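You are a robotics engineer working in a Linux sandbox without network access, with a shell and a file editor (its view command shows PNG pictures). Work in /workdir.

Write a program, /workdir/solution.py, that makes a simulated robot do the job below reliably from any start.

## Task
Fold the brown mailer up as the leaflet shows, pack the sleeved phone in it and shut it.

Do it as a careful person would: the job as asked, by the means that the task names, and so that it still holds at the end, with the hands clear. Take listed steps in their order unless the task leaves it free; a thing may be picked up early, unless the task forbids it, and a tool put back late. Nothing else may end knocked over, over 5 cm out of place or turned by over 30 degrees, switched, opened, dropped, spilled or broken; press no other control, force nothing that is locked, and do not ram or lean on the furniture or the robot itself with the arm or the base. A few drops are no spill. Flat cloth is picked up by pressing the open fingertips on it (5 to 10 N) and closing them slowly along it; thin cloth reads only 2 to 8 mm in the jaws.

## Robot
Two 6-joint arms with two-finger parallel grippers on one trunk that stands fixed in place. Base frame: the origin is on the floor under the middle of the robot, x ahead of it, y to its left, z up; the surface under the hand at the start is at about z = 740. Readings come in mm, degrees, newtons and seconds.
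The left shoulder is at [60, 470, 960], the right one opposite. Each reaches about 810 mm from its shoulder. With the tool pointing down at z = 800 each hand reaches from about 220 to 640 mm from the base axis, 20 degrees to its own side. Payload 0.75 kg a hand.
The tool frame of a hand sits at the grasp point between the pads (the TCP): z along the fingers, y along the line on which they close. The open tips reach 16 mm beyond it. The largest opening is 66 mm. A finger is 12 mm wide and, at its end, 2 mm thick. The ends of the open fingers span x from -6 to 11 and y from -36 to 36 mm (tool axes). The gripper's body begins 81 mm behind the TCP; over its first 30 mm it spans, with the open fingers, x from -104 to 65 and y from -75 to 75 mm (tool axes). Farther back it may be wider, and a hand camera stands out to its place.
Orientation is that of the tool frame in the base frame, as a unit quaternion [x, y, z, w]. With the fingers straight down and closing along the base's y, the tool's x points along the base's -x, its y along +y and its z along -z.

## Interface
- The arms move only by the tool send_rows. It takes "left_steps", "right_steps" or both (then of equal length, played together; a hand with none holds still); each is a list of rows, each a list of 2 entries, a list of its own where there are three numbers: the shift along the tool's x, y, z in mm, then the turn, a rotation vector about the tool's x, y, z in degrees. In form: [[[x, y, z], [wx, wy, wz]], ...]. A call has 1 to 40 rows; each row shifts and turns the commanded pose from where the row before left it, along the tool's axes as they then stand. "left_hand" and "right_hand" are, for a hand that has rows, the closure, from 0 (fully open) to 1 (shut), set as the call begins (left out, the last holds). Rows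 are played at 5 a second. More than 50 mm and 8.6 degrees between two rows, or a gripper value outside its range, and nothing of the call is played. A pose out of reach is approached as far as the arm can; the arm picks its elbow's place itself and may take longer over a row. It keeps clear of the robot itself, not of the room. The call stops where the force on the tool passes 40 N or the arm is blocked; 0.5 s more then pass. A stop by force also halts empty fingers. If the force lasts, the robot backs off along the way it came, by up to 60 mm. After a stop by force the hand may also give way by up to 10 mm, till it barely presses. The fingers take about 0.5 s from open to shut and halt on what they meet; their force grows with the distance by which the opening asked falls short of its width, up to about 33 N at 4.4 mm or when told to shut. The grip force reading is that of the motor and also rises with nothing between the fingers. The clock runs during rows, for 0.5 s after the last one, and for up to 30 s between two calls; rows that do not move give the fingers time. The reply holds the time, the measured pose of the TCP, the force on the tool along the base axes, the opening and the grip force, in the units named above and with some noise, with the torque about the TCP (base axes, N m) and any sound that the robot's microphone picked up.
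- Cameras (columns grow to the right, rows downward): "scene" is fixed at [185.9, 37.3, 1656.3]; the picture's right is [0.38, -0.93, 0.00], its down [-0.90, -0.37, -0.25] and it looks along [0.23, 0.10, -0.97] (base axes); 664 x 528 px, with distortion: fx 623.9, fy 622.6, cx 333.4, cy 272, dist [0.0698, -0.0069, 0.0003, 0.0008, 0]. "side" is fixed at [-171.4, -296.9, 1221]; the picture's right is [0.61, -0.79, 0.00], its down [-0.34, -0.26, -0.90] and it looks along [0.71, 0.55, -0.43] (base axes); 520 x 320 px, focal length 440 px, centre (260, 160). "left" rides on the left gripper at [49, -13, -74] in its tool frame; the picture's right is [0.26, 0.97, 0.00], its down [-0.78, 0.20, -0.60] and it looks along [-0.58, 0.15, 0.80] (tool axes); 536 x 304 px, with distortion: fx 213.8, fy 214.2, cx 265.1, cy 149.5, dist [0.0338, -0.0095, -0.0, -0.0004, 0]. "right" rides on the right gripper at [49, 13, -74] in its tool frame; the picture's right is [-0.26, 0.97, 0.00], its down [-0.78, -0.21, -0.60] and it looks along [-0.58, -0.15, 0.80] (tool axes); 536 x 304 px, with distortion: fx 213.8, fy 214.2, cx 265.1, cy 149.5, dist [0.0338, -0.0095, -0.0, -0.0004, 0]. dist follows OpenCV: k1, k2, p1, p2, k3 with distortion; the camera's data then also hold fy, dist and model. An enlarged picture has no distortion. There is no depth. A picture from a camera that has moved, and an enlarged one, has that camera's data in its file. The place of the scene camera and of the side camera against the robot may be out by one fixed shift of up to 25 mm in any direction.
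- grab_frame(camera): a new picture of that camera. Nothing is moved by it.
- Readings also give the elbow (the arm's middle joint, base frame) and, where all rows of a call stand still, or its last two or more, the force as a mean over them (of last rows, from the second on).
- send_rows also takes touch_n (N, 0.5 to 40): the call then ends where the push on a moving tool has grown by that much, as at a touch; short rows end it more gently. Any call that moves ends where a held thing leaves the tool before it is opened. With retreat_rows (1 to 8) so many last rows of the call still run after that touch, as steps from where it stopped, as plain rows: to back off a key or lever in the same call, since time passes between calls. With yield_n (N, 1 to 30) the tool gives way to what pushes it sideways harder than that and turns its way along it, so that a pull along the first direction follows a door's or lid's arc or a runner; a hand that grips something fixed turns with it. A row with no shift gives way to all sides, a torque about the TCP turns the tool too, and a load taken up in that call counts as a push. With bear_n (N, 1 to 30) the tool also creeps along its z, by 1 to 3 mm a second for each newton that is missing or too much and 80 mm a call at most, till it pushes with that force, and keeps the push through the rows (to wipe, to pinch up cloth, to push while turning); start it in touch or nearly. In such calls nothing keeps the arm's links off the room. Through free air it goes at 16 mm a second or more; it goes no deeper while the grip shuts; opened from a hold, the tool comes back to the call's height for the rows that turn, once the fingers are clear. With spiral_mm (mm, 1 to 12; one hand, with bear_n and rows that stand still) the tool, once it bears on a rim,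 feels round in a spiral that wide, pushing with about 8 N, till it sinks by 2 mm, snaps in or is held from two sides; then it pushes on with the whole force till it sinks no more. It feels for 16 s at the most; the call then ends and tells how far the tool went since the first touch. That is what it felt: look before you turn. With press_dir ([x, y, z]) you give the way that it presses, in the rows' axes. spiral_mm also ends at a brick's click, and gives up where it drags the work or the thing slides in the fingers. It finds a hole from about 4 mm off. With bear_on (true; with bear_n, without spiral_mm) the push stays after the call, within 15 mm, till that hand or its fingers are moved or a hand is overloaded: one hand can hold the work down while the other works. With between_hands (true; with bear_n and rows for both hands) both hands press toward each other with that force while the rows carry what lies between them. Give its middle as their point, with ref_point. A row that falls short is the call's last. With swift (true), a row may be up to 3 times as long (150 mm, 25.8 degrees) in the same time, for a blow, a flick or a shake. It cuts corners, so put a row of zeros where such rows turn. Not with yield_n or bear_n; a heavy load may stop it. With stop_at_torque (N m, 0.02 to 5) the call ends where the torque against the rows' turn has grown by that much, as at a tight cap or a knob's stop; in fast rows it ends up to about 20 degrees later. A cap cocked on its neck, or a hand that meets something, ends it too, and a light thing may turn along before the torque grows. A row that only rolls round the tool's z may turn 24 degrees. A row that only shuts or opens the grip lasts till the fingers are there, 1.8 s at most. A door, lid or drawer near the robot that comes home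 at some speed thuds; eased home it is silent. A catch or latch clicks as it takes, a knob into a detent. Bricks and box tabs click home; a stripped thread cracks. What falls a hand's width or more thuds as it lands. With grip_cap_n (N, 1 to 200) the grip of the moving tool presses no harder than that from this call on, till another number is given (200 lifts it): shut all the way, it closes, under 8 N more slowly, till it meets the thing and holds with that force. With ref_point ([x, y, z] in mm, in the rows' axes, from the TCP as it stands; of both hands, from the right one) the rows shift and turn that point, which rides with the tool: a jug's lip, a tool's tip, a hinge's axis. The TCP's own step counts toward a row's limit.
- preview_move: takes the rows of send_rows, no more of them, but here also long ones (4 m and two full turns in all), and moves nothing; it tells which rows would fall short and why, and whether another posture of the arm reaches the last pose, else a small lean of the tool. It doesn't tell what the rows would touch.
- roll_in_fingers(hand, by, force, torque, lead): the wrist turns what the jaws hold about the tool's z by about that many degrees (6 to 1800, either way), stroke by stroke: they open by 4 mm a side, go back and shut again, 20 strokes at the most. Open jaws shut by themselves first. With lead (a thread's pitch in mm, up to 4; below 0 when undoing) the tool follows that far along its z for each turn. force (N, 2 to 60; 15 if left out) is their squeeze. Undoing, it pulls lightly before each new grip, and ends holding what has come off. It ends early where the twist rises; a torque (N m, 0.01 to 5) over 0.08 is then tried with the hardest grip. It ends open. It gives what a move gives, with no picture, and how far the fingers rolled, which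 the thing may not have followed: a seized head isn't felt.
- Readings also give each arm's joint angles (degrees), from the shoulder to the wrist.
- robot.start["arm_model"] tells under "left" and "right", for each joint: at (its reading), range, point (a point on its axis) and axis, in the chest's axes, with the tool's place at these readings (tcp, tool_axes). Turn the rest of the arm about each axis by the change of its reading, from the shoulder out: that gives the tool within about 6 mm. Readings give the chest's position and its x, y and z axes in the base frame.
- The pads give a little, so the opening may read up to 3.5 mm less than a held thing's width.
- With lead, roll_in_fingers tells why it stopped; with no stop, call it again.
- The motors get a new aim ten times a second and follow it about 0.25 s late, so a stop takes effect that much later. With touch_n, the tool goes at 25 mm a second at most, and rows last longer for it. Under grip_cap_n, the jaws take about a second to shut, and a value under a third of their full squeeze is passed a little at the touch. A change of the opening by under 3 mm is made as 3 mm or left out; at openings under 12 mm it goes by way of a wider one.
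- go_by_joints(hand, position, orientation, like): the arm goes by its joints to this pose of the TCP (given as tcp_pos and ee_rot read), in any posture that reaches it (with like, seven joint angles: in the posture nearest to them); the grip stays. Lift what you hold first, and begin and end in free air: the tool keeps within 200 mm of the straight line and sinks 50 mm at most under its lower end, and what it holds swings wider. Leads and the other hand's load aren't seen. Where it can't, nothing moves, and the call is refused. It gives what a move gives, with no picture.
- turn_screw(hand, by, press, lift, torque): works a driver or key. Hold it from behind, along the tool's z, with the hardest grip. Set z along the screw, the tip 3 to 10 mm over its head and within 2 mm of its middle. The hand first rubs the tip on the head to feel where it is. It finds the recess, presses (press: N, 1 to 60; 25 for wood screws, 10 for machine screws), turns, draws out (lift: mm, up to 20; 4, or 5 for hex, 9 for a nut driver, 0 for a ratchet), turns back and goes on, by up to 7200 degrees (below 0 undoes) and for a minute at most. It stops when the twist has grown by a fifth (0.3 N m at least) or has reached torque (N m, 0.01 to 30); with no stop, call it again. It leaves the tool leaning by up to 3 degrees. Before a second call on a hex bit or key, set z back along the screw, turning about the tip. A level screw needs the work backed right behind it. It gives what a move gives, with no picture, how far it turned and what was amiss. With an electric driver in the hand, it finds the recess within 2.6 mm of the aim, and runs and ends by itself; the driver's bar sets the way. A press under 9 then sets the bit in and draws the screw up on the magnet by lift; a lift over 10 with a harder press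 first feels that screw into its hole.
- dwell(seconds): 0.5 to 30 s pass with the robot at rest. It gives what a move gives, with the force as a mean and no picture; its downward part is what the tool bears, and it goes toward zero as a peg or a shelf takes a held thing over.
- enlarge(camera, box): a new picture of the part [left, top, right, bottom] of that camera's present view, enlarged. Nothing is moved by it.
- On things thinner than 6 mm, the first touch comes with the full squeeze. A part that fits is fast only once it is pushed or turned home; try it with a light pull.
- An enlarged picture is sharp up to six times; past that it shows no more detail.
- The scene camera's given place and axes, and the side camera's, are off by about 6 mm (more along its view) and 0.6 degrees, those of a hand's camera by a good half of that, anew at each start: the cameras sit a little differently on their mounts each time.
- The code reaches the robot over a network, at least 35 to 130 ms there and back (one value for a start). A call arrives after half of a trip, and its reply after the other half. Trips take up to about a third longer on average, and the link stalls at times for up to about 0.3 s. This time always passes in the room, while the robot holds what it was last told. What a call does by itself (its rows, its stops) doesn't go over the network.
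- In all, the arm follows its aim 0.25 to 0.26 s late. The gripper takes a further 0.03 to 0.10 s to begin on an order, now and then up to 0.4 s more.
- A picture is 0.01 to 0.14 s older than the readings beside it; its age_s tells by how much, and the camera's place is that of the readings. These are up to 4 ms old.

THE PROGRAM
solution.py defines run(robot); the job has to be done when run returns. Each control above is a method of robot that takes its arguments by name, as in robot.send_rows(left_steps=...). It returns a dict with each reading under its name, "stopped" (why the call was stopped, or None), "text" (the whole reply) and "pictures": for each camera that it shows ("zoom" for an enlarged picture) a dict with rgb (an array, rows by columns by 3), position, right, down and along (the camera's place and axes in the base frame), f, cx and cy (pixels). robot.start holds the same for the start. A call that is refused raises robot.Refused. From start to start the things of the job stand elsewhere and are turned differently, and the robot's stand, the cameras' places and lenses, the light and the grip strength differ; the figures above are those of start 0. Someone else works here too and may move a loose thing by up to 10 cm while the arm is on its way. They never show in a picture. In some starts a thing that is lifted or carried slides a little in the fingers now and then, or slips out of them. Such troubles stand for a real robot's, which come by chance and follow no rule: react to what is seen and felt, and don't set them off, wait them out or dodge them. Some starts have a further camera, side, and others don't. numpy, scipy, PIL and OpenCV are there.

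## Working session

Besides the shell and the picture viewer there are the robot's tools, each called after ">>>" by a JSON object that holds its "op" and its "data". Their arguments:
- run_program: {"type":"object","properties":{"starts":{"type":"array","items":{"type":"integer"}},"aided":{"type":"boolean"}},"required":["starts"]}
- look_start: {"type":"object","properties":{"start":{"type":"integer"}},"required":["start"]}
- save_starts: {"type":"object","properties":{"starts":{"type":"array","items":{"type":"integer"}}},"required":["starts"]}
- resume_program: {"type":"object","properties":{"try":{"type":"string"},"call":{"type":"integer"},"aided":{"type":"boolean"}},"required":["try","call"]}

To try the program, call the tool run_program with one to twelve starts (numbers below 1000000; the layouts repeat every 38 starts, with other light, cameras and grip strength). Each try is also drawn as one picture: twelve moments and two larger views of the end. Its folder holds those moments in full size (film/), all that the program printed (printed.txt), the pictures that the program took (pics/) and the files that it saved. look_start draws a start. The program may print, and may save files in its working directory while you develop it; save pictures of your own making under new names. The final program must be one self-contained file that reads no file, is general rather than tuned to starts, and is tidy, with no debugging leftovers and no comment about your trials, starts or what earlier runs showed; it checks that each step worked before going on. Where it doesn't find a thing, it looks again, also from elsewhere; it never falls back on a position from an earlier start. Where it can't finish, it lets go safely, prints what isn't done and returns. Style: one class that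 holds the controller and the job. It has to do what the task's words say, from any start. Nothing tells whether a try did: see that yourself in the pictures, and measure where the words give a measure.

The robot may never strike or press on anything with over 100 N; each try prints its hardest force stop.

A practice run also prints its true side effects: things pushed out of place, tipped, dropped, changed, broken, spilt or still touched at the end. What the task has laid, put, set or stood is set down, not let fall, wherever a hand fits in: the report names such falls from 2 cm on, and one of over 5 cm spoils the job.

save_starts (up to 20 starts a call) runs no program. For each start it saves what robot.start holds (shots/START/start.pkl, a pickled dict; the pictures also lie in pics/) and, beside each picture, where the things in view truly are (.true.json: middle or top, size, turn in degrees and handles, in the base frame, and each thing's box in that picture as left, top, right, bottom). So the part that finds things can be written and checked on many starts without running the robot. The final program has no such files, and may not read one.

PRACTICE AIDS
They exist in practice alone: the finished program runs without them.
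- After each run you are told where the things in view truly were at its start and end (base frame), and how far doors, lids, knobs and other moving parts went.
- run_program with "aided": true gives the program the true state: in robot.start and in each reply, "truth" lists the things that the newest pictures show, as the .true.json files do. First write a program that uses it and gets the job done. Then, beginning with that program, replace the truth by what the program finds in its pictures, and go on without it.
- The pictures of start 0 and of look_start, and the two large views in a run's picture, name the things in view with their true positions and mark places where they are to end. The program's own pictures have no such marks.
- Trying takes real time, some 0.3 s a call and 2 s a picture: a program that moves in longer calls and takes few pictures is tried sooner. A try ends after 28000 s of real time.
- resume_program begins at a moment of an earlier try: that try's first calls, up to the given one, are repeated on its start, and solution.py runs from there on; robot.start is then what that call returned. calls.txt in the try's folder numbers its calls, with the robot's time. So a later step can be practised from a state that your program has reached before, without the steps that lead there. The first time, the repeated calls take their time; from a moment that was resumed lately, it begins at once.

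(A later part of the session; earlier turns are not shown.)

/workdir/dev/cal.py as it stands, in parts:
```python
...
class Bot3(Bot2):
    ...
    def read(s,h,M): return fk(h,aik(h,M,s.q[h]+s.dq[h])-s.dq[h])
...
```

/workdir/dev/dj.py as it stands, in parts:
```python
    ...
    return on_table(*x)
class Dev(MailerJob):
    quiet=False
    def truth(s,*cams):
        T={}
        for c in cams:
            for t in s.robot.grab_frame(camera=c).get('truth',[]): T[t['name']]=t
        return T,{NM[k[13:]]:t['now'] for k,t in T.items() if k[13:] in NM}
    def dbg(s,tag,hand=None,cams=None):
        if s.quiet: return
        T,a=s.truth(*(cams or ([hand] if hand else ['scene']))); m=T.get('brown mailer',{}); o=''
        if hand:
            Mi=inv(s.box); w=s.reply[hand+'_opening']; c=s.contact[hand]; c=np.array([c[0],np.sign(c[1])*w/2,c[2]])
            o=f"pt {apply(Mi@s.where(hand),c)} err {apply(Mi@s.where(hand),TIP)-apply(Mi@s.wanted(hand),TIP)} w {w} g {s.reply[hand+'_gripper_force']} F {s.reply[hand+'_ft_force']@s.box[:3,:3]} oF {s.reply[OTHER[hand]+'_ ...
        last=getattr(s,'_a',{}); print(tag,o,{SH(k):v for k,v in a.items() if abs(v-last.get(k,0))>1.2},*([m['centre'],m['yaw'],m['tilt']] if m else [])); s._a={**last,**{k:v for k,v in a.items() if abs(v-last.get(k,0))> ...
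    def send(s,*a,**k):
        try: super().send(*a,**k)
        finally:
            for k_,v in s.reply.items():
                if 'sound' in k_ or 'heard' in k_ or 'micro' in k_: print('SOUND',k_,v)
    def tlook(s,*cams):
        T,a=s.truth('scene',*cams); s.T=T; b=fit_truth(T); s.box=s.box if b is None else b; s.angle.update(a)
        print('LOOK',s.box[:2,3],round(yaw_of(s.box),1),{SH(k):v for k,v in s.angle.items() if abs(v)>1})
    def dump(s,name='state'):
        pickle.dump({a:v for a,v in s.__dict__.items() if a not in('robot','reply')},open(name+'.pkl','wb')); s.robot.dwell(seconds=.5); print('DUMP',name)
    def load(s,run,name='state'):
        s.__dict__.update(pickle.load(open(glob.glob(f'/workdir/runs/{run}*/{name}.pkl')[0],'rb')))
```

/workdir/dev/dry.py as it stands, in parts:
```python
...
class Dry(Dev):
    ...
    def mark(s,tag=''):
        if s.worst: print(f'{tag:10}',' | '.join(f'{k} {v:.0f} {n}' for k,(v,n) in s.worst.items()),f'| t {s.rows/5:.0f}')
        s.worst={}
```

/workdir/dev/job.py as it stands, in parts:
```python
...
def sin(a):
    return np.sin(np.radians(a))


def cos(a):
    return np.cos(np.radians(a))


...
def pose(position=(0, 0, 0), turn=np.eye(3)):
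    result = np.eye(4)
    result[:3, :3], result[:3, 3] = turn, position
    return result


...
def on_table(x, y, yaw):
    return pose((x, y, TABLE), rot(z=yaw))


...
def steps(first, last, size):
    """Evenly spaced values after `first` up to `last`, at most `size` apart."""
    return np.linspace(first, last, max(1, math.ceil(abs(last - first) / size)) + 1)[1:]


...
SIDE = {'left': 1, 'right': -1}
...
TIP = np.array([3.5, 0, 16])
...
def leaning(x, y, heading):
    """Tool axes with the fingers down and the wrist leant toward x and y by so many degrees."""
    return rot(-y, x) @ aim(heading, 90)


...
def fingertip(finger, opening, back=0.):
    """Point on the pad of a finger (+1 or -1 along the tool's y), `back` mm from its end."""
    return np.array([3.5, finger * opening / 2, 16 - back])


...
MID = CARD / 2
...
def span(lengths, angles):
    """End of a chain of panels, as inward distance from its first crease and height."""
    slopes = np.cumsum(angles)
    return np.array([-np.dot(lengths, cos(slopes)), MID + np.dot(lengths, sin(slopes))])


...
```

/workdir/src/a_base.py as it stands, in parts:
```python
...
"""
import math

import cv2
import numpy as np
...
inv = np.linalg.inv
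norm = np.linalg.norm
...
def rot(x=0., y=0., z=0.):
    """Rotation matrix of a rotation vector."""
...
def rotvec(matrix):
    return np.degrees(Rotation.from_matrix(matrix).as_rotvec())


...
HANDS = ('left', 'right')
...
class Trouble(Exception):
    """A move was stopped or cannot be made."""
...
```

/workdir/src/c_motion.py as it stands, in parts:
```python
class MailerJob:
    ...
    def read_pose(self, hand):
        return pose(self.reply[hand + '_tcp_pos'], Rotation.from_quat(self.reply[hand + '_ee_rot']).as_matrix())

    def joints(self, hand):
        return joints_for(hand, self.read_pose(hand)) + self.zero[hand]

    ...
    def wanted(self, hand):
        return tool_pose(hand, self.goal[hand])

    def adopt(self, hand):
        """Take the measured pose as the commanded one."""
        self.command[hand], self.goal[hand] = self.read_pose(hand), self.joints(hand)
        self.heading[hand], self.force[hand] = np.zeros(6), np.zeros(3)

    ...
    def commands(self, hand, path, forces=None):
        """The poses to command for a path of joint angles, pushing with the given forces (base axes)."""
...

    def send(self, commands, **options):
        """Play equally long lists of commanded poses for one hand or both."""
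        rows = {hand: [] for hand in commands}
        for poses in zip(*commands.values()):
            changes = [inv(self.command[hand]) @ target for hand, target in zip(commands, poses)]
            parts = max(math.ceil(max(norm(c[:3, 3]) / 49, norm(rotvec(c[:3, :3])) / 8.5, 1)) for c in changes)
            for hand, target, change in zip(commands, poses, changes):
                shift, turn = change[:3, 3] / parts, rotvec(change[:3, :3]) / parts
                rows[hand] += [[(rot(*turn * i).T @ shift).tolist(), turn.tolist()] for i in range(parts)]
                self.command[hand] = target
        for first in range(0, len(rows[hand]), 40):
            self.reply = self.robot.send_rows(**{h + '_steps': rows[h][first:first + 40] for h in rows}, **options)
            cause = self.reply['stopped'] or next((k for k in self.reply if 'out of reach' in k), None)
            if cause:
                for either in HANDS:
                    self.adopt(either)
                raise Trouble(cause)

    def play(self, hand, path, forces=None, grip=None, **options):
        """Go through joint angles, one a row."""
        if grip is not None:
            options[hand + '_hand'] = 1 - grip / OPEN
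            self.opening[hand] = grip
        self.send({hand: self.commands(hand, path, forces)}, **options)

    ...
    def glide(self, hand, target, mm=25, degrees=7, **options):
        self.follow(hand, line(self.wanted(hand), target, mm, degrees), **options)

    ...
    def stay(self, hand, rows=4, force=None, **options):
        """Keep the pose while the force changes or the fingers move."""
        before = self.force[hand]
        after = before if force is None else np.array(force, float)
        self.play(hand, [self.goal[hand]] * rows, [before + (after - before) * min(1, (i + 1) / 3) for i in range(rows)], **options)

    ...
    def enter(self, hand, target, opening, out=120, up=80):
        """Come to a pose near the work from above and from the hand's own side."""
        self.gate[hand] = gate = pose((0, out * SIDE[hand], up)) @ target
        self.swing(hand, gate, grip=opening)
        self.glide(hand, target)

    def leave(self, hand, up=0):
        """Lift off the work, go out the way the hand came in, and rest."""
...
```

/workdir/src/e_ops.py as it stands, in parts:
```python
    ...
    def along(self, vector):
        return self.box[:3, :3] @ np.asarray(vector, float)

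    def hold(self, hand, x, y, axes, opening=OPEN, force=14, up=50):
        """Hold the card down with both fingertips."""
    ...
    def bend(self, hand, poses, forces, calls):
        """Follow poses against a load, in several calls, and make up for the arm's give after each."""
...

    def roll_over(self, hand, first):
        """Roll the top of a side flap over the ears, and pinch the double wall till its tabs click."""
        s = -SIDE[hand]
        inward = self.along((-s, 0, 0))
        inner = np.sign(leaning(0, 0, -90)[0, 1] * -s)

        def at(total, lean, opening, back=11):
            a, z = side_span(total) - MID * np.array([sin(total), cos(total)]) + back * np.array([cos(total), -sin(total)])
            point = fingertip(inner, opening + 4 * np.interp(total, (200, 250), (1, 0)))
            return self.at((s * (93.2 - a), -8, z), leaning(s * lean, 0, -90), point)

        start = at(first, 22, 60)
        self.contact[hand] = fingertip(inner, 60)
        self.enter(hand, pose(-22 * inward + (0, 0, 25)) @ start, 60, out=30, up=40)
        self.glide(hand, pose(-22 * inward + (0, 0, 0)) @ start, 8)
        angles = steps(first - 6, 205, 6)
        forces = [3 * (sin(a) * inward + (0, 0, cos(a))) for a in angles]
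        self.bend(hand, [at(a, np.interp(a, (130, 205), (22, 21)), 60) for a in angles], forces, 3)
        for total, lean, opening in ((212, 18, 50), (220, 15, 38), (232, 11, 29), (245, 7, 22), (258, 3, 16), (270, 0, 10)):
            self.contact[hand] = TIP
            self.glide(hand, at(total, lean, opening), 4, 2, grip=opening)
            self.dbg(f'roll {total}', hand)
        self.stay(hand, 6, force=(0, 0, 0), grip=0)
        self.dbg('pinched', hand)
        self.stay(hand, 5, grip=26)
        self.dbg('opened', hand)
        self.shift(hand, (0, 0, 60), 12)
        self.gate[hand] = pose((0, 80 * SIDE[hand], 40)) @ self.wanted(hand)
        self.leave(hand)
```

View /workdir/leaf.png

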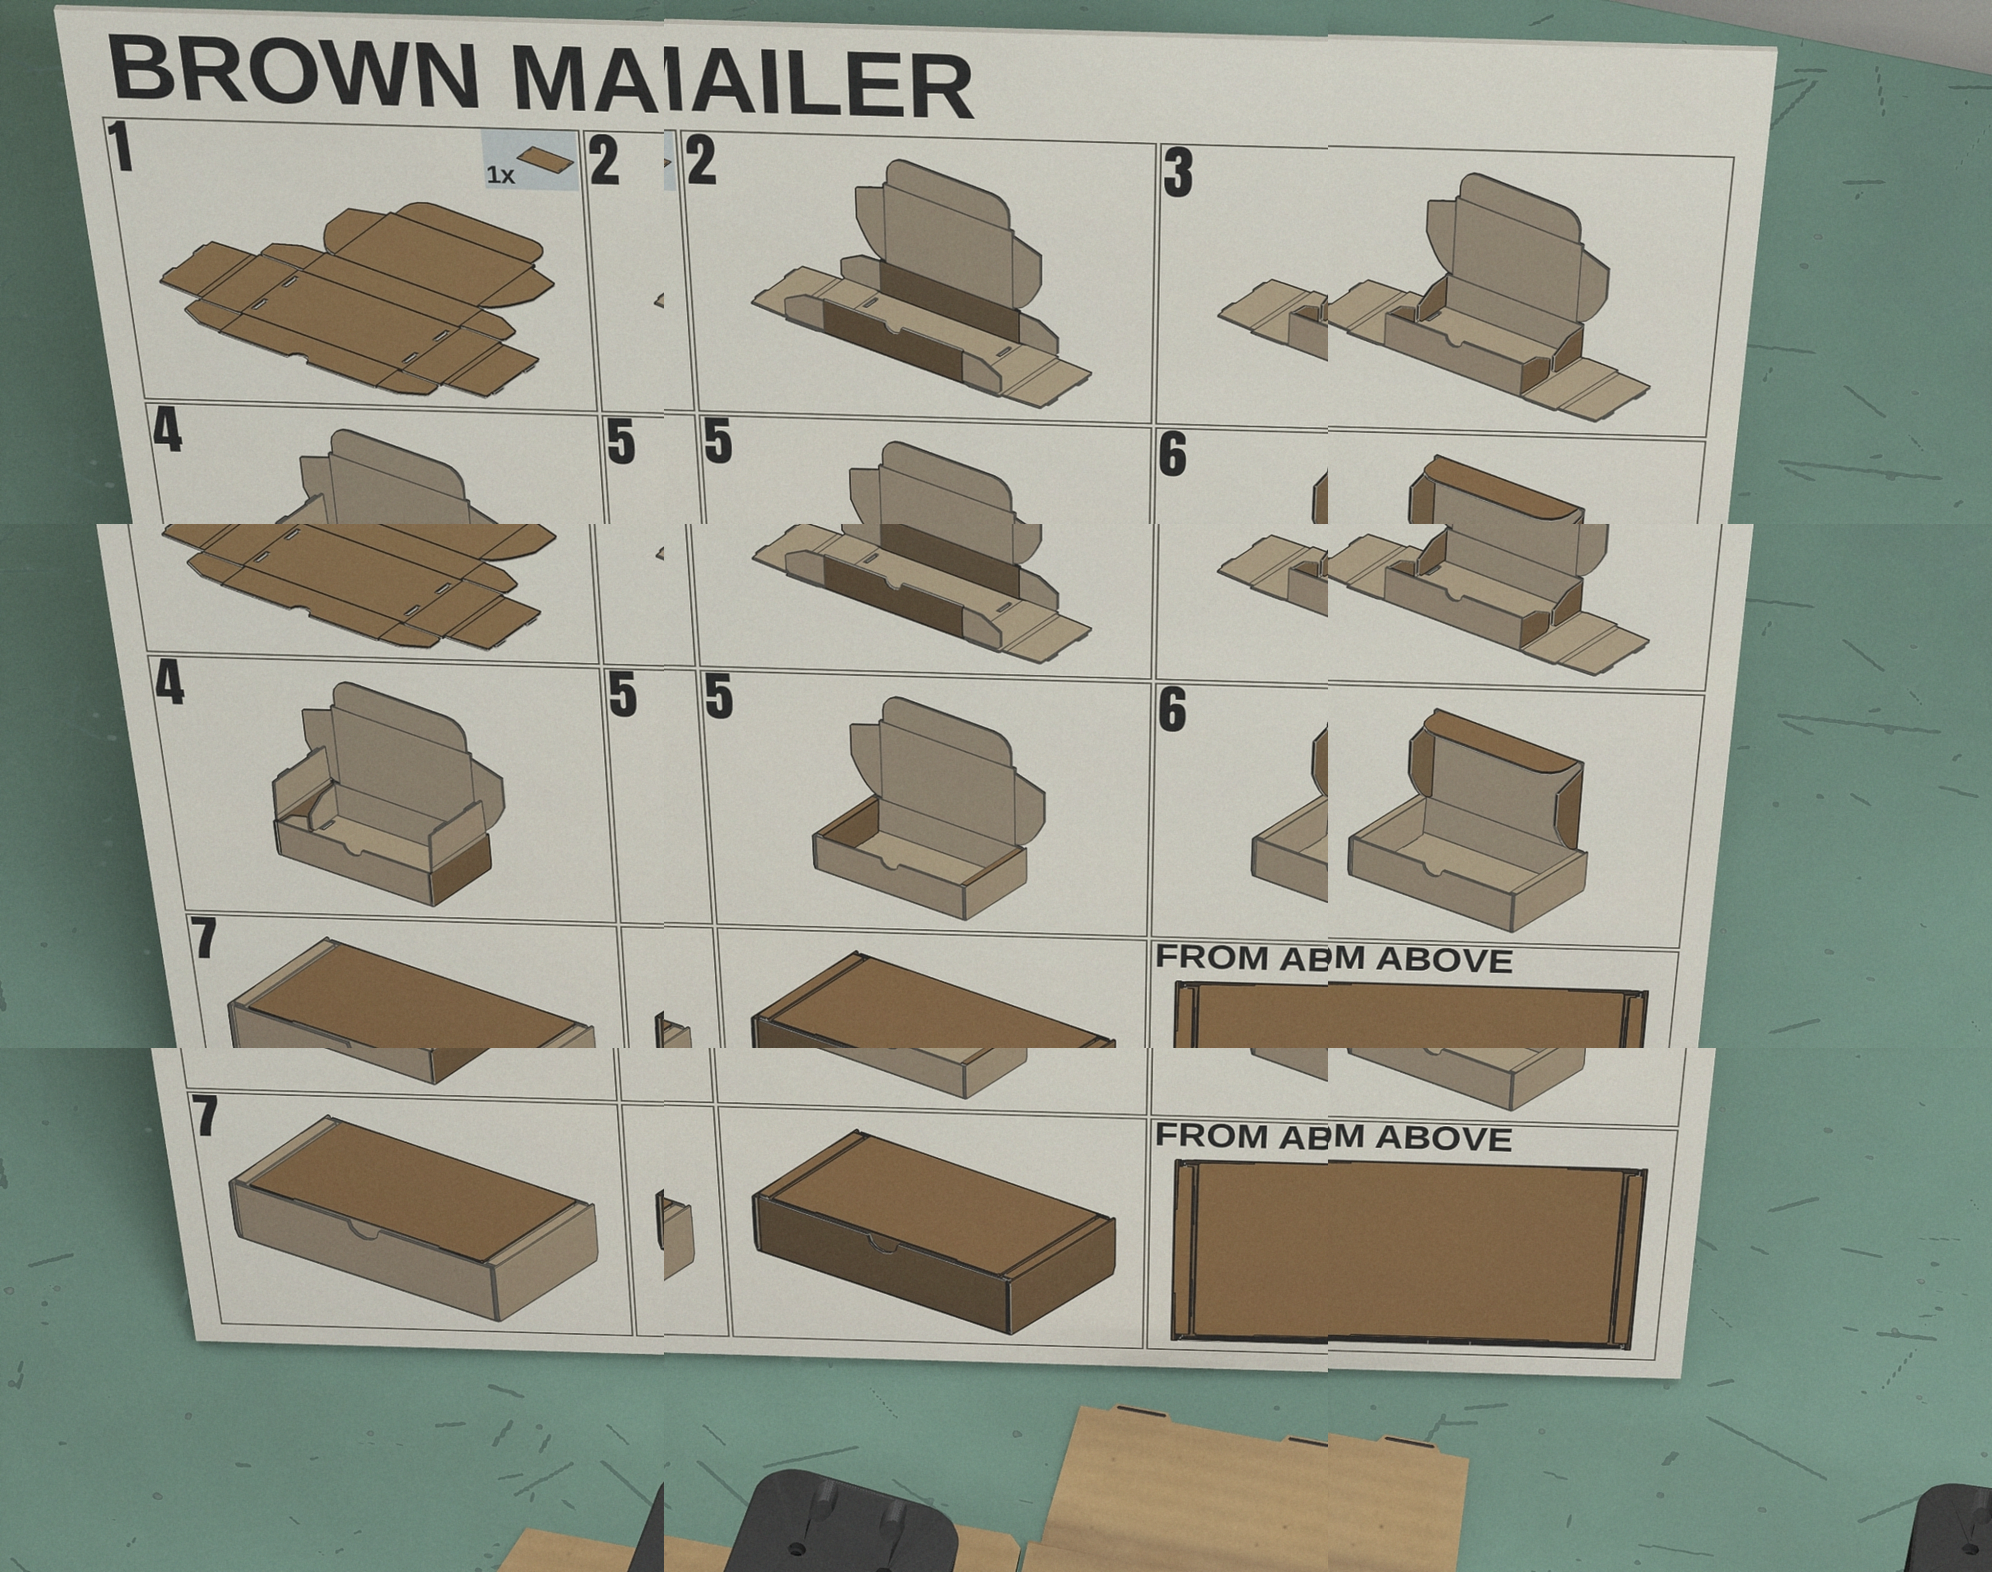

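```bash
cd /workdir; cat > solution.py <<'E'
import sys; sys.path.insert(0,'/workdir/dev')
from dj import *
def run(robot):
    j=Dev(robot); j.load('042','raised')
    j.roll_over('right',116); j.tlook(); j.dump('rolled')
    j.robot.enlarge(camera='scene',box=[230,150,480,350])
E
```

```text
(no output)
```

>>> {"op": "resume_program", "data": {"try": "042_start25", "call": 407, "aided": true}}

```text
start 25: the program crashed; ended at 801 s after 14 calls; force stops 0; side effects: rb tray was pushed out of place; return box is still touched; return box right inner is still touched; picture: runs/043_start25/film.png
truly, at the start (base frame, mm): brown mailer middle [374.0, 25.0, 741.0], turned -91.0 degrees; sleeved phone middle [375.0, -280.0, 756.0], turned -137.0 degrees; brown mailer inside top [378.0, 25.0, 743.0], turned -91.0 degrees; brown mailer right inner wall middle [370.0, -142.0, 741.0], turned to 0.0 degrees (shut 90.0, open 0.0); brown mailer right wall top middle [371.0, -117.0, 741.0], turned to 0.0 degrees (shut 90.0, open 0.0); blue parts tray middle [375.0, -280.0, 745.0], turned -137.0 degrees; brown mailer right outer wall middle [371.0, -91.0, 741.0], turned to 0.0 degrees (shut 90.0, open 0.0); brown mailer right front ear middle [296.0, -86.0, 741.0], turned to -0.0 degrees (shut 90.0, open 0.0); brown mailer right back ear middle [446.0, -90.0, 741.0], turned to 0.0 degrees (shut 90.0, open 0.0); brown mailer front wall middle [298.0, 27.0, 741.0], turned to 0.0 degrees (shut 90.0, open 0.0); brown mailer left front ear middle [301.0, 140.0, 741.0], turned to -0.0 degrees (shut 90.0, open 0.0); brown mailer left outer wall middle [377.0, 141.0, 741.0], turned to 0.0 degrees (shut 90.0, open 0.0); brown mailer left wall top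 middle [377.0, 167.0, 741.0], turned to 0.0 degrees (shut 90.0, open 0.0); brown mailer right lid wing middle [525.0, -76.0, 741.0], turned to 0.0 degrees (shut 90.0, open 0.0); brown mailer left inner wall middle [378.0, 192.0, 741.0], turned to 0.0 degrees (shut 90.0, open 0.0); brown mailer back wall middle [451.0, 23.0, 741.0], turned to -0.0 degrees (shut 90.0, open 0.0)
truly, at the end (base frame, mm): brown mailer middle [355.0, 46.0, 741.0], turned -92.0 degrees; sleeved phone middle [361.0, -340.0, 756.0], turned -130.0 degrees; brown mailer inside top [359.0, 46.0, 743.0], turned -92.0 degrees; brown mailer right inner wall middle [353.0, -32.0, 772.0], turned to 91.8 degrees (shut 90.0, open 0.0); brown mailer right wall top middle [352.0, -47.0, 789.0], turned to 57.3 degrees (shut 90.0, open 0.0); brown mailer right outer wall middle [352.0, -49.0, 764.0], turned to 86.5 degrees (shut 90.0, open 0.0); brown mailer right front ear middle [321.0, -43.0, 764.0], turned to 89.1 degrees (shut 90.0, open 0.0); brown mailer right back ear middle [386.0, -45.0, 765.0], turned to 88.8 degrees (shut 90.0, open 0.0); brown mailer left front ear middle [327.0, 139.0, 764.0], turned to 84.6 degrees (shut 90.0, open 0.0); brown mailer front wall middle [300.0, 48.0, 764.0], turned to 88.0 degrees (shut 90.0, open 0.0); brown mailer left back ear middle [392.0, 134.0, 765.0], turned to 90.8 degrees (shut 90.0, open 0.0); brown mailer left outer wall middle [359.0, 162.0, 742.0], turned to 0.1 degrees (shut 90.0, open 0.0); brown mailer back wall middle [412.0, 44.0, 764.0], turned to 83.2 degrees (shut 90.0, open 0.0); brown mailer right lid wing middle [411.0, -54.0, 841.0], turned to -0.9 degrees (shut 90.0, open 0.0); brown mailer left wall top middle [360.0, 188.0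, 742.0], turned to 0.9 degrees (shut 90.0, open 0.0); brown mailer lid middle [414.0, 44.0, 839.0], turned to 6.9 degrees (shut 90.0, open 0.0)
truly, parts that move: brown mailer right inner wall turns from 90 (shut) to 0 (open) degrees: 0 at the start, 0 to 93.5 on the way, 91.8 at the end; brown mailer right wall top turns from 90 (shut) to 0 (open) degrees: 0 at the start, -1.4 to 66.9 on the way, 57.3 at the end; brown mailer right outer wall turns from 90 (shut) to 0 (open) degrees: 0 at the start, -0.3 to 90.8 on the way, 86.5 at the end; brown mailer right front ear turns from 90 (shut) to 0 (open) degrees: -0 at the start, -0 to 93.4 on the way, 89.1 at the end; brown mailer right back ear turns from 90 (shut) to 0 (open) degrees: 0 at the start, 0 to 99.1 on the way, 88.8 at the end; brown mailer front wall turns from 90 (shut) to 0 (open) degrees: 0 at the start, 0 to 89.4 on the way, 88 at the end; brown mailer left front ear turns from 90 (shut) to 0 (open) degrees: -0 at the start, -0 to 84.8 on the way, 84.6 at the end; brown mailer left outer wall turns from 90 (shut) to 0 (open) degrees: 0 at the start, 0 to 0.1 on the way, 0.1 at the end
bend pt [ 67.1 -10.5  70.4] err [-0.3 -2.4 -0.2] w 59.8 g 0.1 F [ 6.1 -3.6  1.5] oF [-0.7 -1.1 18.8] {'Rinner': 31.4, 'Rtop': 48.6, 'Router': 72.9} [355.0, 46.0, 741.0] -92.0 0
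bend pt [61.2 -9.7 52.7] err [ 1.5 -3.2 -2. ] w 59.8 g 0.5 F [ 3.9 -4.4  2.5] oF [-0.2 -1.5 18.1] {'Rtop': 63.8, 'Rinner': 41.2} [355.0, 46.0, 741.0] -92.0 0
bend pt [55.7 -8.6 43.7] err [-3.5 -3.1  4.2] w 60.4 g 2.6 F [-5.6  0.6  8.4] oF [-0.1 -0.9 17.4] {'Rtop': 56.7, 'Rinner': 55.6, 'Router': 80.2, 'Rfe': 88.4, 'Rbe': 99.1} [355.0, 46.0, 741.0] -92.0 0
roll 212 pt [81.7 -8.8 31.4] err [-3.5 -0.8  5.2] w 51.1 g 2.1 F [ 1.2 -3.   6.7] oF [-0.3 -2.4 19.6] {'Rtop': 42.8, 'Rinner': 75.9, 'Router': 81.4, 'Rbe': 96.1, 'back': 80.3} [355.0, 46.0, 741.0] -92.0 0
roll 220 pt [79.5 -8.8 30.3] err [-2.2 -0.8  5.2] w 37.2 g 3.6 F [ 3.4 -2.8  7. ] oF [ 0.6 -1.5 18.4] {'Rinner': 93.5, 'Rtop': 34.4, 'Rbe': 87.4, 'back': 81.6} [355.0, 46.0, 741.0] -92.0 0
Traceback (most recent call last):
  File "solution.py", line 5, in run
    j.roll_over('right',116); j.tlook(); j.dump('rolled')
    ~~~~~~~~~~~^^^^^^^^^^^^^
  File "/workdir/dev/job.py", line 587, in roll_over
    self.glide(hand, at(total, lean, opening), 4, 2, grip=opening)
    ~~~~~~~~~~^^^^^^^^^^^^^^^^^^^^^^^^^^^^^^^^^^^^^^^^^^^^^^^^^^^^
  File "/workdir/dev/job.py", line 337, in glide
    self.follow(hand, line(self.wanted(hand), target, mm, degrees), **options)
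    ~~~~~~~~~~~^^^^^^^^^^^^^^^^^^^^^^^^^^^^^^^^^^^^^^^^^^^^^^^^^^^^^^^^^^^^^^^
  File "/workdir/dev/job.py", line 334, in follow
    self.play(hand, path + path[-1:], forces and list(forces) + list(forces)[-1:], **options)
    ~~~~~~~~~^^^^^^^^^^^^^^^^^^^^^^^^^^^^^^^^^^^^^^^^^^^^^^^^^^^^^^^^^^^^^^^^^^^^^^^^^^^^^^^^
  File "/workdir/dev/job.py", line 329, in play
    self.send({hand: self.commands(hand, path, forces)}, **options)
    ~~~~~~~~~^^^^^^^^^^^^^^^^^^^^^^^^^^^^^^^^^^^^^^^^^^^^^^^^^^^^^^
  File "/workdir/dev/dj.py", line 33, in send
    try: super().send(*a,**k)
         ~~~~~~~~~~~~^^^^^^^^
  File "/workdir/dev/job.py", line 322, in send
    raise Trouble(cause)
job.Trouble: stopped in row 3 (right hand): the held thing left the tool; the commanded pose is now the measured one
```

```bash
cd /workdir; cat runs/043_start25/calls.txt | tail -16; ls runs/043_start25/pics | tail; cat montage.py
```

```text
406 782.0 s grab_frame
407 783.1 s dwell
408 788.7 s send_rows
409 789.9 s send_rows
410 791.5 s send_rows
411 793.4 s send_rows
412 793.5 s grab_frame
413 795.3 s send_rows
414 795.4 s grab_frame
415 797.2 s send_rows
416 797.2 s grab_frame
417 798.4 s send_rows
418 798.5 s grab_frame
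419 799.7 s send_rows
420 799.7 s grab_frame
421 801.3 s send_rows
475_right.json
475_right.png
477_right.json
477_right.png
479_right.json
479_right.png
481_right.json
481_right.png
483_right.json
483_right.png
import cv2,numpy as np,json,pickle
for part,rng in enumerate([range(0,12),range(12,24),range(24,38)]):
    ims=[]
    for s in rng:
        im=cv2.imread(f'shots/{s}/pics/000_scene.png')
        im=cv2.resize(im,(480,380)); cv2.putText(im,str(s),(5,25),0,0.8,(0,0,255),2); ims.append(im)
    while len(ims)%4: ims.append(np.zeros_like(ims[0]))
    cv2.imwrite(f'm{part}.png',np.vstack([np.hstack(ims[i:i+4]) for i in range(0,len(ims),4)]))
for s in range(38):
    T={}
    for c in ['scene','side','left','right']:
        try:
            for t in json.load(open(f'shots/{s}/pics/000_{c}.true.json'))['things']: T[t['name']]=t
        except Exception as e: pass
    st=pickle.load(open(f'shots/{s}/start.pkl','rb'))
    m=T.get('brown mailer');p=T.get('sleeved phone',{})
    print(s,m['centre'],m['size'],m['yaw'],'|',p.get('centre'),p.get('size'),p.get('yaw'),'|',T.get('brown mailer inside',{}).get('size'),[k for k in T if not k.startswith('brown') and k!='sleeved phone'],st['pictures']['scene']['position'],st['pictures']['scene']['rgb'].shape,st['chest position'])
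```

View /workdir/runs/043_start25/film.png

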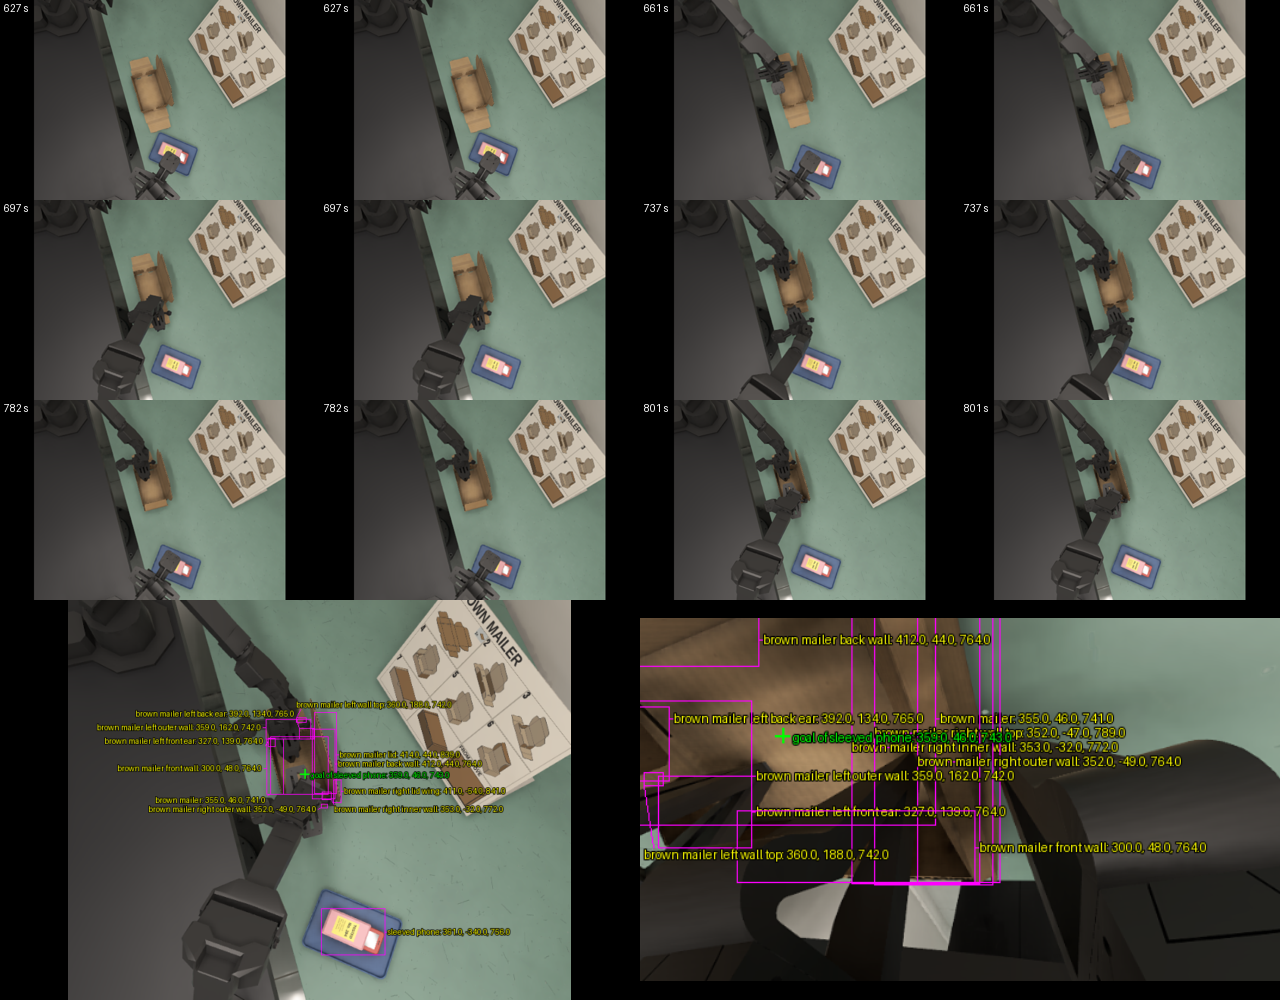

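```bash
cd /workdir; python - <<'E'
import re
p='src/c_motion.py'; s=open(p).read()
a=s.index('    def send('); b=s.index('    def play(')
s=s[:a]+'''    def send(self, commands, loaded=False, **options):
        """Play equally long lists of commanded poses for one hand or both. Card that slides
        out of the jaws ends a call; unless the hand is loaded, the move then goes on."""
        todo = list(zip(*commands.values()))
        while todo:
            rows, origin = {hand: [] for hand in commands}, []
            for index, poses in enumerate(todo):
                changes = [inv(self.command[hand]) @ target for hand, target in zip(commands, poses)]
                parts = max(math.ceil(max(norm(c[:3, 3]) / 49, norm(rotvec(c[:3, :3])) / 8.5, 1)) for c in changes)
                if len(origin) + parts > 40:
                    break
                origin += [index] * parts
                for hand, target, change in zip(commands, poses, changes):
                    shift, turn = change[:3, 3] / parts, rotvec(change[:3, :3]) / parts
                    rows[hand] += [[(rot(*turn * i).T @ shift).tolist(), turn.tolist()] for i in range(parts)]
                    self.command[hand] = target
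            self.reply = self.robot.send_rows(**{hand + '_steps': rows[hand] for hand in rows}, **options)
            cause = self.reply['stopped'] or next((key for key in self.reply if 'out of reach' in key), None)
            if not cause:
                todo = todo[origin[-1] + 1:]
            elif 'left the tool' in cause and not loaded:
                self.command.update({hand: self.read_pose(hand) for hand in commands})
                row = re.search(r'row (\\d+)', cause)
                todo = todo[origin[min(int(row[1]), len(origin)) - 1] if row else origin[-1]:]
            else:
                for hand in HANDS:
                    self.adopt(hand)
                raise Trouble(cause)

'''+s[b:]
open(p,'w').write(s)
p='src/a_base.py'; s=open(p).read(); s=s.replace('import math\n','import math\nimport re\n',1); open(p,'w').write(s)
E
```

```text
(no output)
```

>>> {"op": "resume_program", "data": {"try": "042_start25", "call": 407, "aided": true}}

```text
start 25: the program ran to its end; ended at 821 s after 32 calls; force stops 0; side effects: rb tray was pushed out of place; return box is still touched; picture: runs/044_start25/film.png
truly, at the start (base frame, mm): brown mailer middle [374.0, 25.0, 741.0], turned -91.0 degrees; sleeved phone middle [375.0, -280.0, 756.0], turned -137.0 degrees; brown mailer inside top [378.0, 25.0, 743.0], turned -91.0 degrees; brown mailer right inner wall middle [370.0, -142.0, 741.0], turned to 0.0 degrees (shut 90.0, open 0.0); brown mailer right wall top middle [371.0, -117.0, 741.0], turned to 0.0 degrees (shut 90.0, open 0.0); blue parts tray middle [375.0, -280.0, 745.0], turned -137.0 degrees; brown mailer right outer wall middle [371.0, -91.0, 741.0], turned to 0.0 degrees (shut 90.0, open 0.0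); brown mailer right front ear middle [296.0, -86.0, 741.0], turned to -0.0 degrees (shut 90.0, open 0.0); brown mailer right back ear middle [446.0, -90.0, 741.0], turned to 0.0 degrees (shut 90.0, open 0.0); brown mailer front wall middle [298.0, 27.0, 741.0], turned to 0.0 degrees (shut 90.0, open 0.0); brown mailer left front ear middle [301.0, 140.0, 741.0], turned to -0.0 degrees (shut 90.0, open 0.0); brown mailer left outer wall middle [377.0, 141.0, 741.0], turned to 0.0 degrees (shut 90.0, open 0.0); brown mailer left wall top middle [377.0, 167.0, 741.0], turned to 0.0 degrees (shut 90.0, open 0.0); brown mailer right lid wing middle [525.0, -76.0, 741.0], turned to 0.0 degrees (shut 90.0, open 0.0); brown mailer left inner wall middle [378.0, 192.0, 741.0], turned to 0.0 degrees (shut 90.0, open 0.0); brown mailer back wall middle [451.0, 23.0, 741.0], turned to -0.0 degrees (shut 90.0, open 0.0)
truly, at the end (base frame, mm): brown mailer middle [357.0, 49.0, 741.0], turned -92.0 degrees; sleeved phone middle [361.0, -340.0, 756.0], turned -130.0 degrees; brown mailer inside top [361.0, 49.0, 743.0], turned -92.0 degrees; brown mailer front wall middle [302.0, 50.0, 764.0], turned to 87.7 degrees (shut 90.0, open 0.0); brown mailer left front ear middle [327.0, 142.0, 764.0], turned to 84.5 degrees (shut 90.0, open 0.0); brown mailer left back ear middle [393.0, 137.0, 766.0], turned to 90.7 degrees (shut 90.0, open 0.0); brown mailer left outer wall middle [360.0, 165.0, 742.0], turned to 0.5 degrees (shut 90.0, open 0.0); brown mailer back wall middle [414.0, 47.0, 764.0], turned to 81.5 degrees (shut 90.0, open 0.0); brown mailer left wall top middle [361.0, 191.0, 742.0], turned to 0.8 degrees (shut 90.0, open 0.0); brown mailer lid middle [419.0,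 47.0, 838.0], turned to 6.9 degrees (shut 90.0, open 0.0); brown mailer left lid wing middle [421.0, 145.0, 840.0], turned to 0.3 degrees (shut 90.0, open 0.0); brown mailer right front ear middle [323.0, -41.0, 764.0], turned to 87.1 degrees (shut 90.0, open 0.0); brown mailer left inner wall middle [361.0, 216.0, 743.0], turned to 0.3 degrees (shut 90.0, open 0.0); brown mailer right back ear middle [389.0, -43.0, 766.0], turned to 88.4 degrees (shut 90.0, open 0.0); brown mailer right inner wall middle [354.0, -52.0, 794.0], turned to 62.9 degrees (shut 90.0, open 0.0); brown mailer right outer wall middle [354.0, -58.0, 760.0], turned to 52.5 degrees (shut 90.0, open 0.0)
truly, parts that move: brown mailer right inner wall turns from 90 (shut) to 0 (open) degrees: 0 at the start, 0 to 113.4 on the way, 62.9 at the end; brown mailer right wall top turns from 90 (shut) to 0 (open) degrees: 0 at the start, 0 to 66.5 on the way, 37.8 at the end; brown mailer right outer wall turns from 90 (shut) to 0 (open) degrees: 0 at the start, 0 to 90.2 on the way, 52.5 at the end; brown mailer right front ear turns from 90 (shut) to 0 (open) degrees: -0 at the start, -0 to 89.6 on the way, 87.1 at the end; brown mailer right back ear turns from 90 (shut) to 0 (open) degrees: 0 at the start, 0 to 99.1 on the way, 88.4 at the end; brown mailer front wall turns from 90 (shut) to 0 (open) degrees: 0 at the start, 0 to 88.1 on the way, 87.7 at the end; brown mailer left front ear turns from 90 (shut) to 0 (open) degrees: -0 at the start, -0 to 84.6 on the way, 84.5 at the end; brown mailer left outer wall turns from 90 (shut) to 0 (open) degrees: 0 at the start, 0 to 0.5 on the way, 0.5 at the end
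bend pt [ 67.1 -10.5  70.4] err [-0.3 -2.4 -0.2] w 59.8 g 0.1 F [ 6.1 -3.6  1.5] oF [-0.7 -1.1 18.8] {'Rinner': 31.4, 'Rtop': 48.6, 'Router': 72.9} [355.0, 46.0, 741.0] -92.0 0
bend pt [61.2 -9.7 52.7] err [ 1.5 -3.2 -2. ] w 59.8 g 0.5 F [ 3.9 -4.4  2.5] oF [-0.2 -1.5 18.1] {'Rtop': 63.8, 'Rinner': 41.2} [355.0, 46.0, 741.0] -92.0 0
bend pt [55.7 -8.6 43.7] err [-3.5 -3.1  4.2] w 60.4 g 2.6 F [-5.6  0.6  8.4] oF [-0.1 -0.9 17.4] {'Rtop': 56.7, 'Rinner': 55.6, 'Router': 80.2, 'Rfe': 88.4, 'Rbe': 99.1} [355.0, 46.0, 741.0] -92.0 0
roll 212 pt [81.7 -8.8 31.4] err [-3.5 -0.8  5.2] w 51.1 g 2.1 F [ 1.2 -3.   6.7] oF [-0.3 -2.4 19.6] {'Rtop': 42.8, 'Rinner': 75.9, 'Router': 81.4, 'Rbe': 96.1, 'back': 80.3} [355.0, 46.0, 741.0] -92.0 0
roll 220 pt [79.5 -8.8 30.3] err [-2.2 -0.8  5.2] w 37.2 g 3.6 F [ 3.4 -2.8  7. ] oF [ 0.6 -1.5 18.4] {'Rinner': 93.5, 'Rtop': 34.4, 'Rbe': 87.4, 'back': 81.6} [355.0, 46.0, 741.0] -92.0 0
roll 232 pt [81.7 -7.2 27.4] err [0.4 0.8 5.3] w 29.2 g 1.3 F [ 4.3 -3.6  2.4] oF [-1.  -0.8  4.1] {'Rtop': 55.2, 'Rinner': 83.1, 'Router': 84.3, 'back': 83.0} [356.0, 46.0, 741.0] -92.0 0
roll 245 pt [82.8 -6.3 26.7] err [-0.4  1.7  7.9] w 22.3 g 1.8 F [ 8.1 -5.7  3. ] oF [-0.1  0.4  0.8] {'Rtop': 59.5, 'Rinner': 90.6, 'Router': 88.0, 'Rbe': 90.4} [356.0, 46.0, 741.0] -91.0 0
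roll 258 pt [84.4 -5.5 26.3] err [-2.1  2.5  9.8] w 16.3 g 0.9 F [ 5.7 -3.8  3.2] oF [-0.8  0.6  1.1] {'Rtop': 63.7, 'Rinner': 99.6, 'Rbe': 89.2} [357.0, 48.0, 741.0] -91.0 0
roll 270 pt [87.6 -6.2 24.8] err [-2.3  1.8  9.6] w 8.8 g 9.9 F [ 5.  -3.4  4.3] oF [ 0.3 -0.6  0. ] {'Rtop': 66.5, 'Rinner': 113.4, 'Router': 90.2} [356.0, 47.0, 741.0] -91.0 0
pinched pt [87.2 -5.7 24.8] err [-2.7  2.3  9.6] w 8.7 g 9.1 F [ 7.6 -4.4  1.5] oF [-0.6  0.5  1.4] {} [357.0, 47.0, 742.0] -91.0 0
opened pt [85.  -5.9 25.4] err [-4.9  2.1 10.2] w 25.8 g 0.1 F [ 6.1 -3.1  2. ] oF [ 0.8 -1.1  0.7] {'Rtop': 58.1, 'Rinner': 97.0, 'Router': 87.7} [357.0, 47.0, 741.0] -91.0 0
LOOK [356.8  48.6] -91.6 {'front': 87.7, 'back': 81.5, 'lid': 6.9, 'tuck': 9.5, 'Lfe': 84.5, 'Lbe': 90.7, 'Router': 52.5, 'Rtop': -1.3, 'Rinner': 62.9, 'Rfe': 87.1, 'Rbe': 88.4}
DUMP rolled
```

```bash
cd /workdir; python - <<'E'
p='src/c_motion.py'; s=open(p).read()
s=s.replace('''        todo = list(zip(*commands.values()))
        while todo:
            rows, origin = {hand: [] for hand in commands}, []
            for index, poses in enumerate(todo):
                changes = [inv(self.command[hand]) @ target for hand, target in zip(commands, poses)]
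''','''        todo = [dict(zip(commands, poses)) for poses in zip(*commands.values())]
        while todo:
            rows, origin = {hand: [] for hand in todo[0]}, []
            for index, poses in enumerate(todo):
                changes = [inv(self.command[hand]) @ poses[hand] for hand in poses]
''').replace('''for hand, target, change in zip(commands, poses, changes):''','''for (hand, target), change in zip(poses.items(), changes):''').replace('''                self.command.update({hand: self.read_pose(hand) for hand in commands})
                row = re.search(r'row (\\d+)', cause)
                todo = todo[origin[min(int(row[1]), len(origin)) - 1] if row else origin[-1]:]
''','''                row = re.search(r'row (\\d+)', cause)
                done = origin[min(int(row[1]), len(origin)) - 1] if row else origin[-1]
                todo = [{**self.command, **poses} for poses in todo[done:]]
                self.command = {hand: self.read_pose(hand) for hand in HANDS}
''')
open(p,'w').write(s)
p='src/e_ops.py'; s=open(p).read()
a=s.index('    def roll_over(')
s=s[:a]+'''    def roll_over(self, hand):
        """Roll the top of a side flap over the ears, pinch the double wall and push its tabs home."""
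        s = -SIDE[hand]
        inward = self.along((-s, 0, 0))
        inner = np.sign(leaning(0, 0, -90)[0, 1] * -s)
        loose = [self.angle[f'{hand} {name}'] for name in ('outer', 'top', 'inner')]
        first = sum(loose)

        def touch(total):
            shape = [np.interp(total, (first, 200, 270), (a, b, 90)) for a, b in zip(loose, (90, 63, 47))]
            a, z = span((45, 6.9, 24), shape) - MID * np.array([sin(total), cos(total)])
            return np.array([s * (93.2 - a), -8, z])

        def at(total, lean, opening):
            return self.at(touch(total), leaning(s * lean, 0, -90), fingertip(inner, opening))

        start = at(first, 22, 48)
        self.contact[hand] = fingertip(inner, 48)
        self.enter(hand, pose(-22 * inward + (0, 0, 30)) @ start, 48, out=30, up=40)
        self.glide(hand, pose(-22 * inward) @ start, 8)
        self.glide(hand, start, 6)
        angles = steps(first, 200, 6)
        push = lambda a: 4.5 * min(1, (a - first) / 70) * (sin(a) * inward + (0, 0, cos(a)))
        self.bend(hand, [at(a, 22, 48) for a in angles], [push(a) for a in angles], 3)
        for total, lean in ((200, 20), (215, 18), (230, 14), (245, 9), (258, 4), (270, 0)):
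            opening = (94.6 - abs(touch(total)[0])) / cos(lean)
            self.force[hand] = np.array([0, 0, 4.5 * cos(total)])
            self.glide(hand, at(total, lean, opening), 3, 2, grip=opening + 1)
            self.dbg(f'roll {total}', hand)
        self.contact[hand] = TIP
        self.stay(hand, 6, grip=0, grip_cap_n=12)
        self.dbg('pinched', hand)
        for force in (8, 16, 24):
            self.stay(hand, 5, force=(0, 0, -force))
            self.dbg('pushed', hand)
        self.goal[hand] = self.joints(hand)
        self.stay(hand, 4, force=(0, 0, 0))
        self.stay(hand, 5, grip=26, grip_cap_n=200)
        self.dbg('opened', hand)
        self.shift(hand, (0, 0, 60), 12)
        self.gate[hand] = pose((0, 80 * SIDE[hand], 40)) @ self.wanted(hand)
        self.leave(hand)
'''
open(p,'w').write(s)
p='dev/dj.py'; s=open(p).read()
s=s.replace('''    def send(s,*a,**k):
        try: super().send(*a,**k)
        finally:
            for k_,v in s.reply.items():
                if 'sound' in k_ or 'heard' in k_ or 'micro' in k_: print('SOUND',k_,v)
''','''    def __init__(s,robot): super().__init__(Spy(robot))
''').replace('class Dev(','''class Spy:
    def __init__(s,r): s.r=r; s.known=set(r.start)|{'stopped','text','pictures','truth'}
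    def __getattr__(s,n):
        f=getattr(s.r,n)
        if not callable(f) or n=='Refused': return f
        def g(**k):
            r=f(**k)
            if r.get('stopped'): print('STOP',r['stopped'][:70])
            for l in r['text'].split('\\n'):
                if any(w in l for w in('sound','heard','micro','click','thud','crack')): print('SOUND',l[:150],[k for k in r if k not in s.known])
            return r
        return g
class Dev(''')
open(p,'w').write(s)
E
cat > solution.py <<'E'
import sys; sys.path.insert(0,'/workdir/dev')
from dj import *
def run(robot):
    j=Dev(robot); j.load('042','raised'); j.angle['right top']=37.5
    j.roll_over('right'); j.tlook(); j.dump('rolled')
E
python -c "
import sys; sys.path.insert(0,'dev')
from dry import *
A={'front':80,'back':75,'lid':7,'tuck':10,**{f'{h} {e} ear':88 for h in HANDS for e in('front','back')},'right outer':52,'right top':38,'right inner':26}
j=Dry(on_table(355,46,-90),A); j.skip=('right outer','right top','right inner'); j.hold('left',-32,-8,leaning(-22,2,-90),0); j.mark(); j.dbg=lambda *a:0; j.roll_over('right'); j.mark('roll')
"
```

```text
           fing 11 l:Lfe | body 18 l:Lwing | tab 63 l: | slab 67 l: | -x -406 l: | lee 12 l:j6 | hands 99 l: | t 7
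roll       fing 0 r:Rfe | body 20 r:Rwing | tab 95 r: | slab 75 r: | -x -409 r: | lee 17 r:j6 | hands 12 r: | t 31
```

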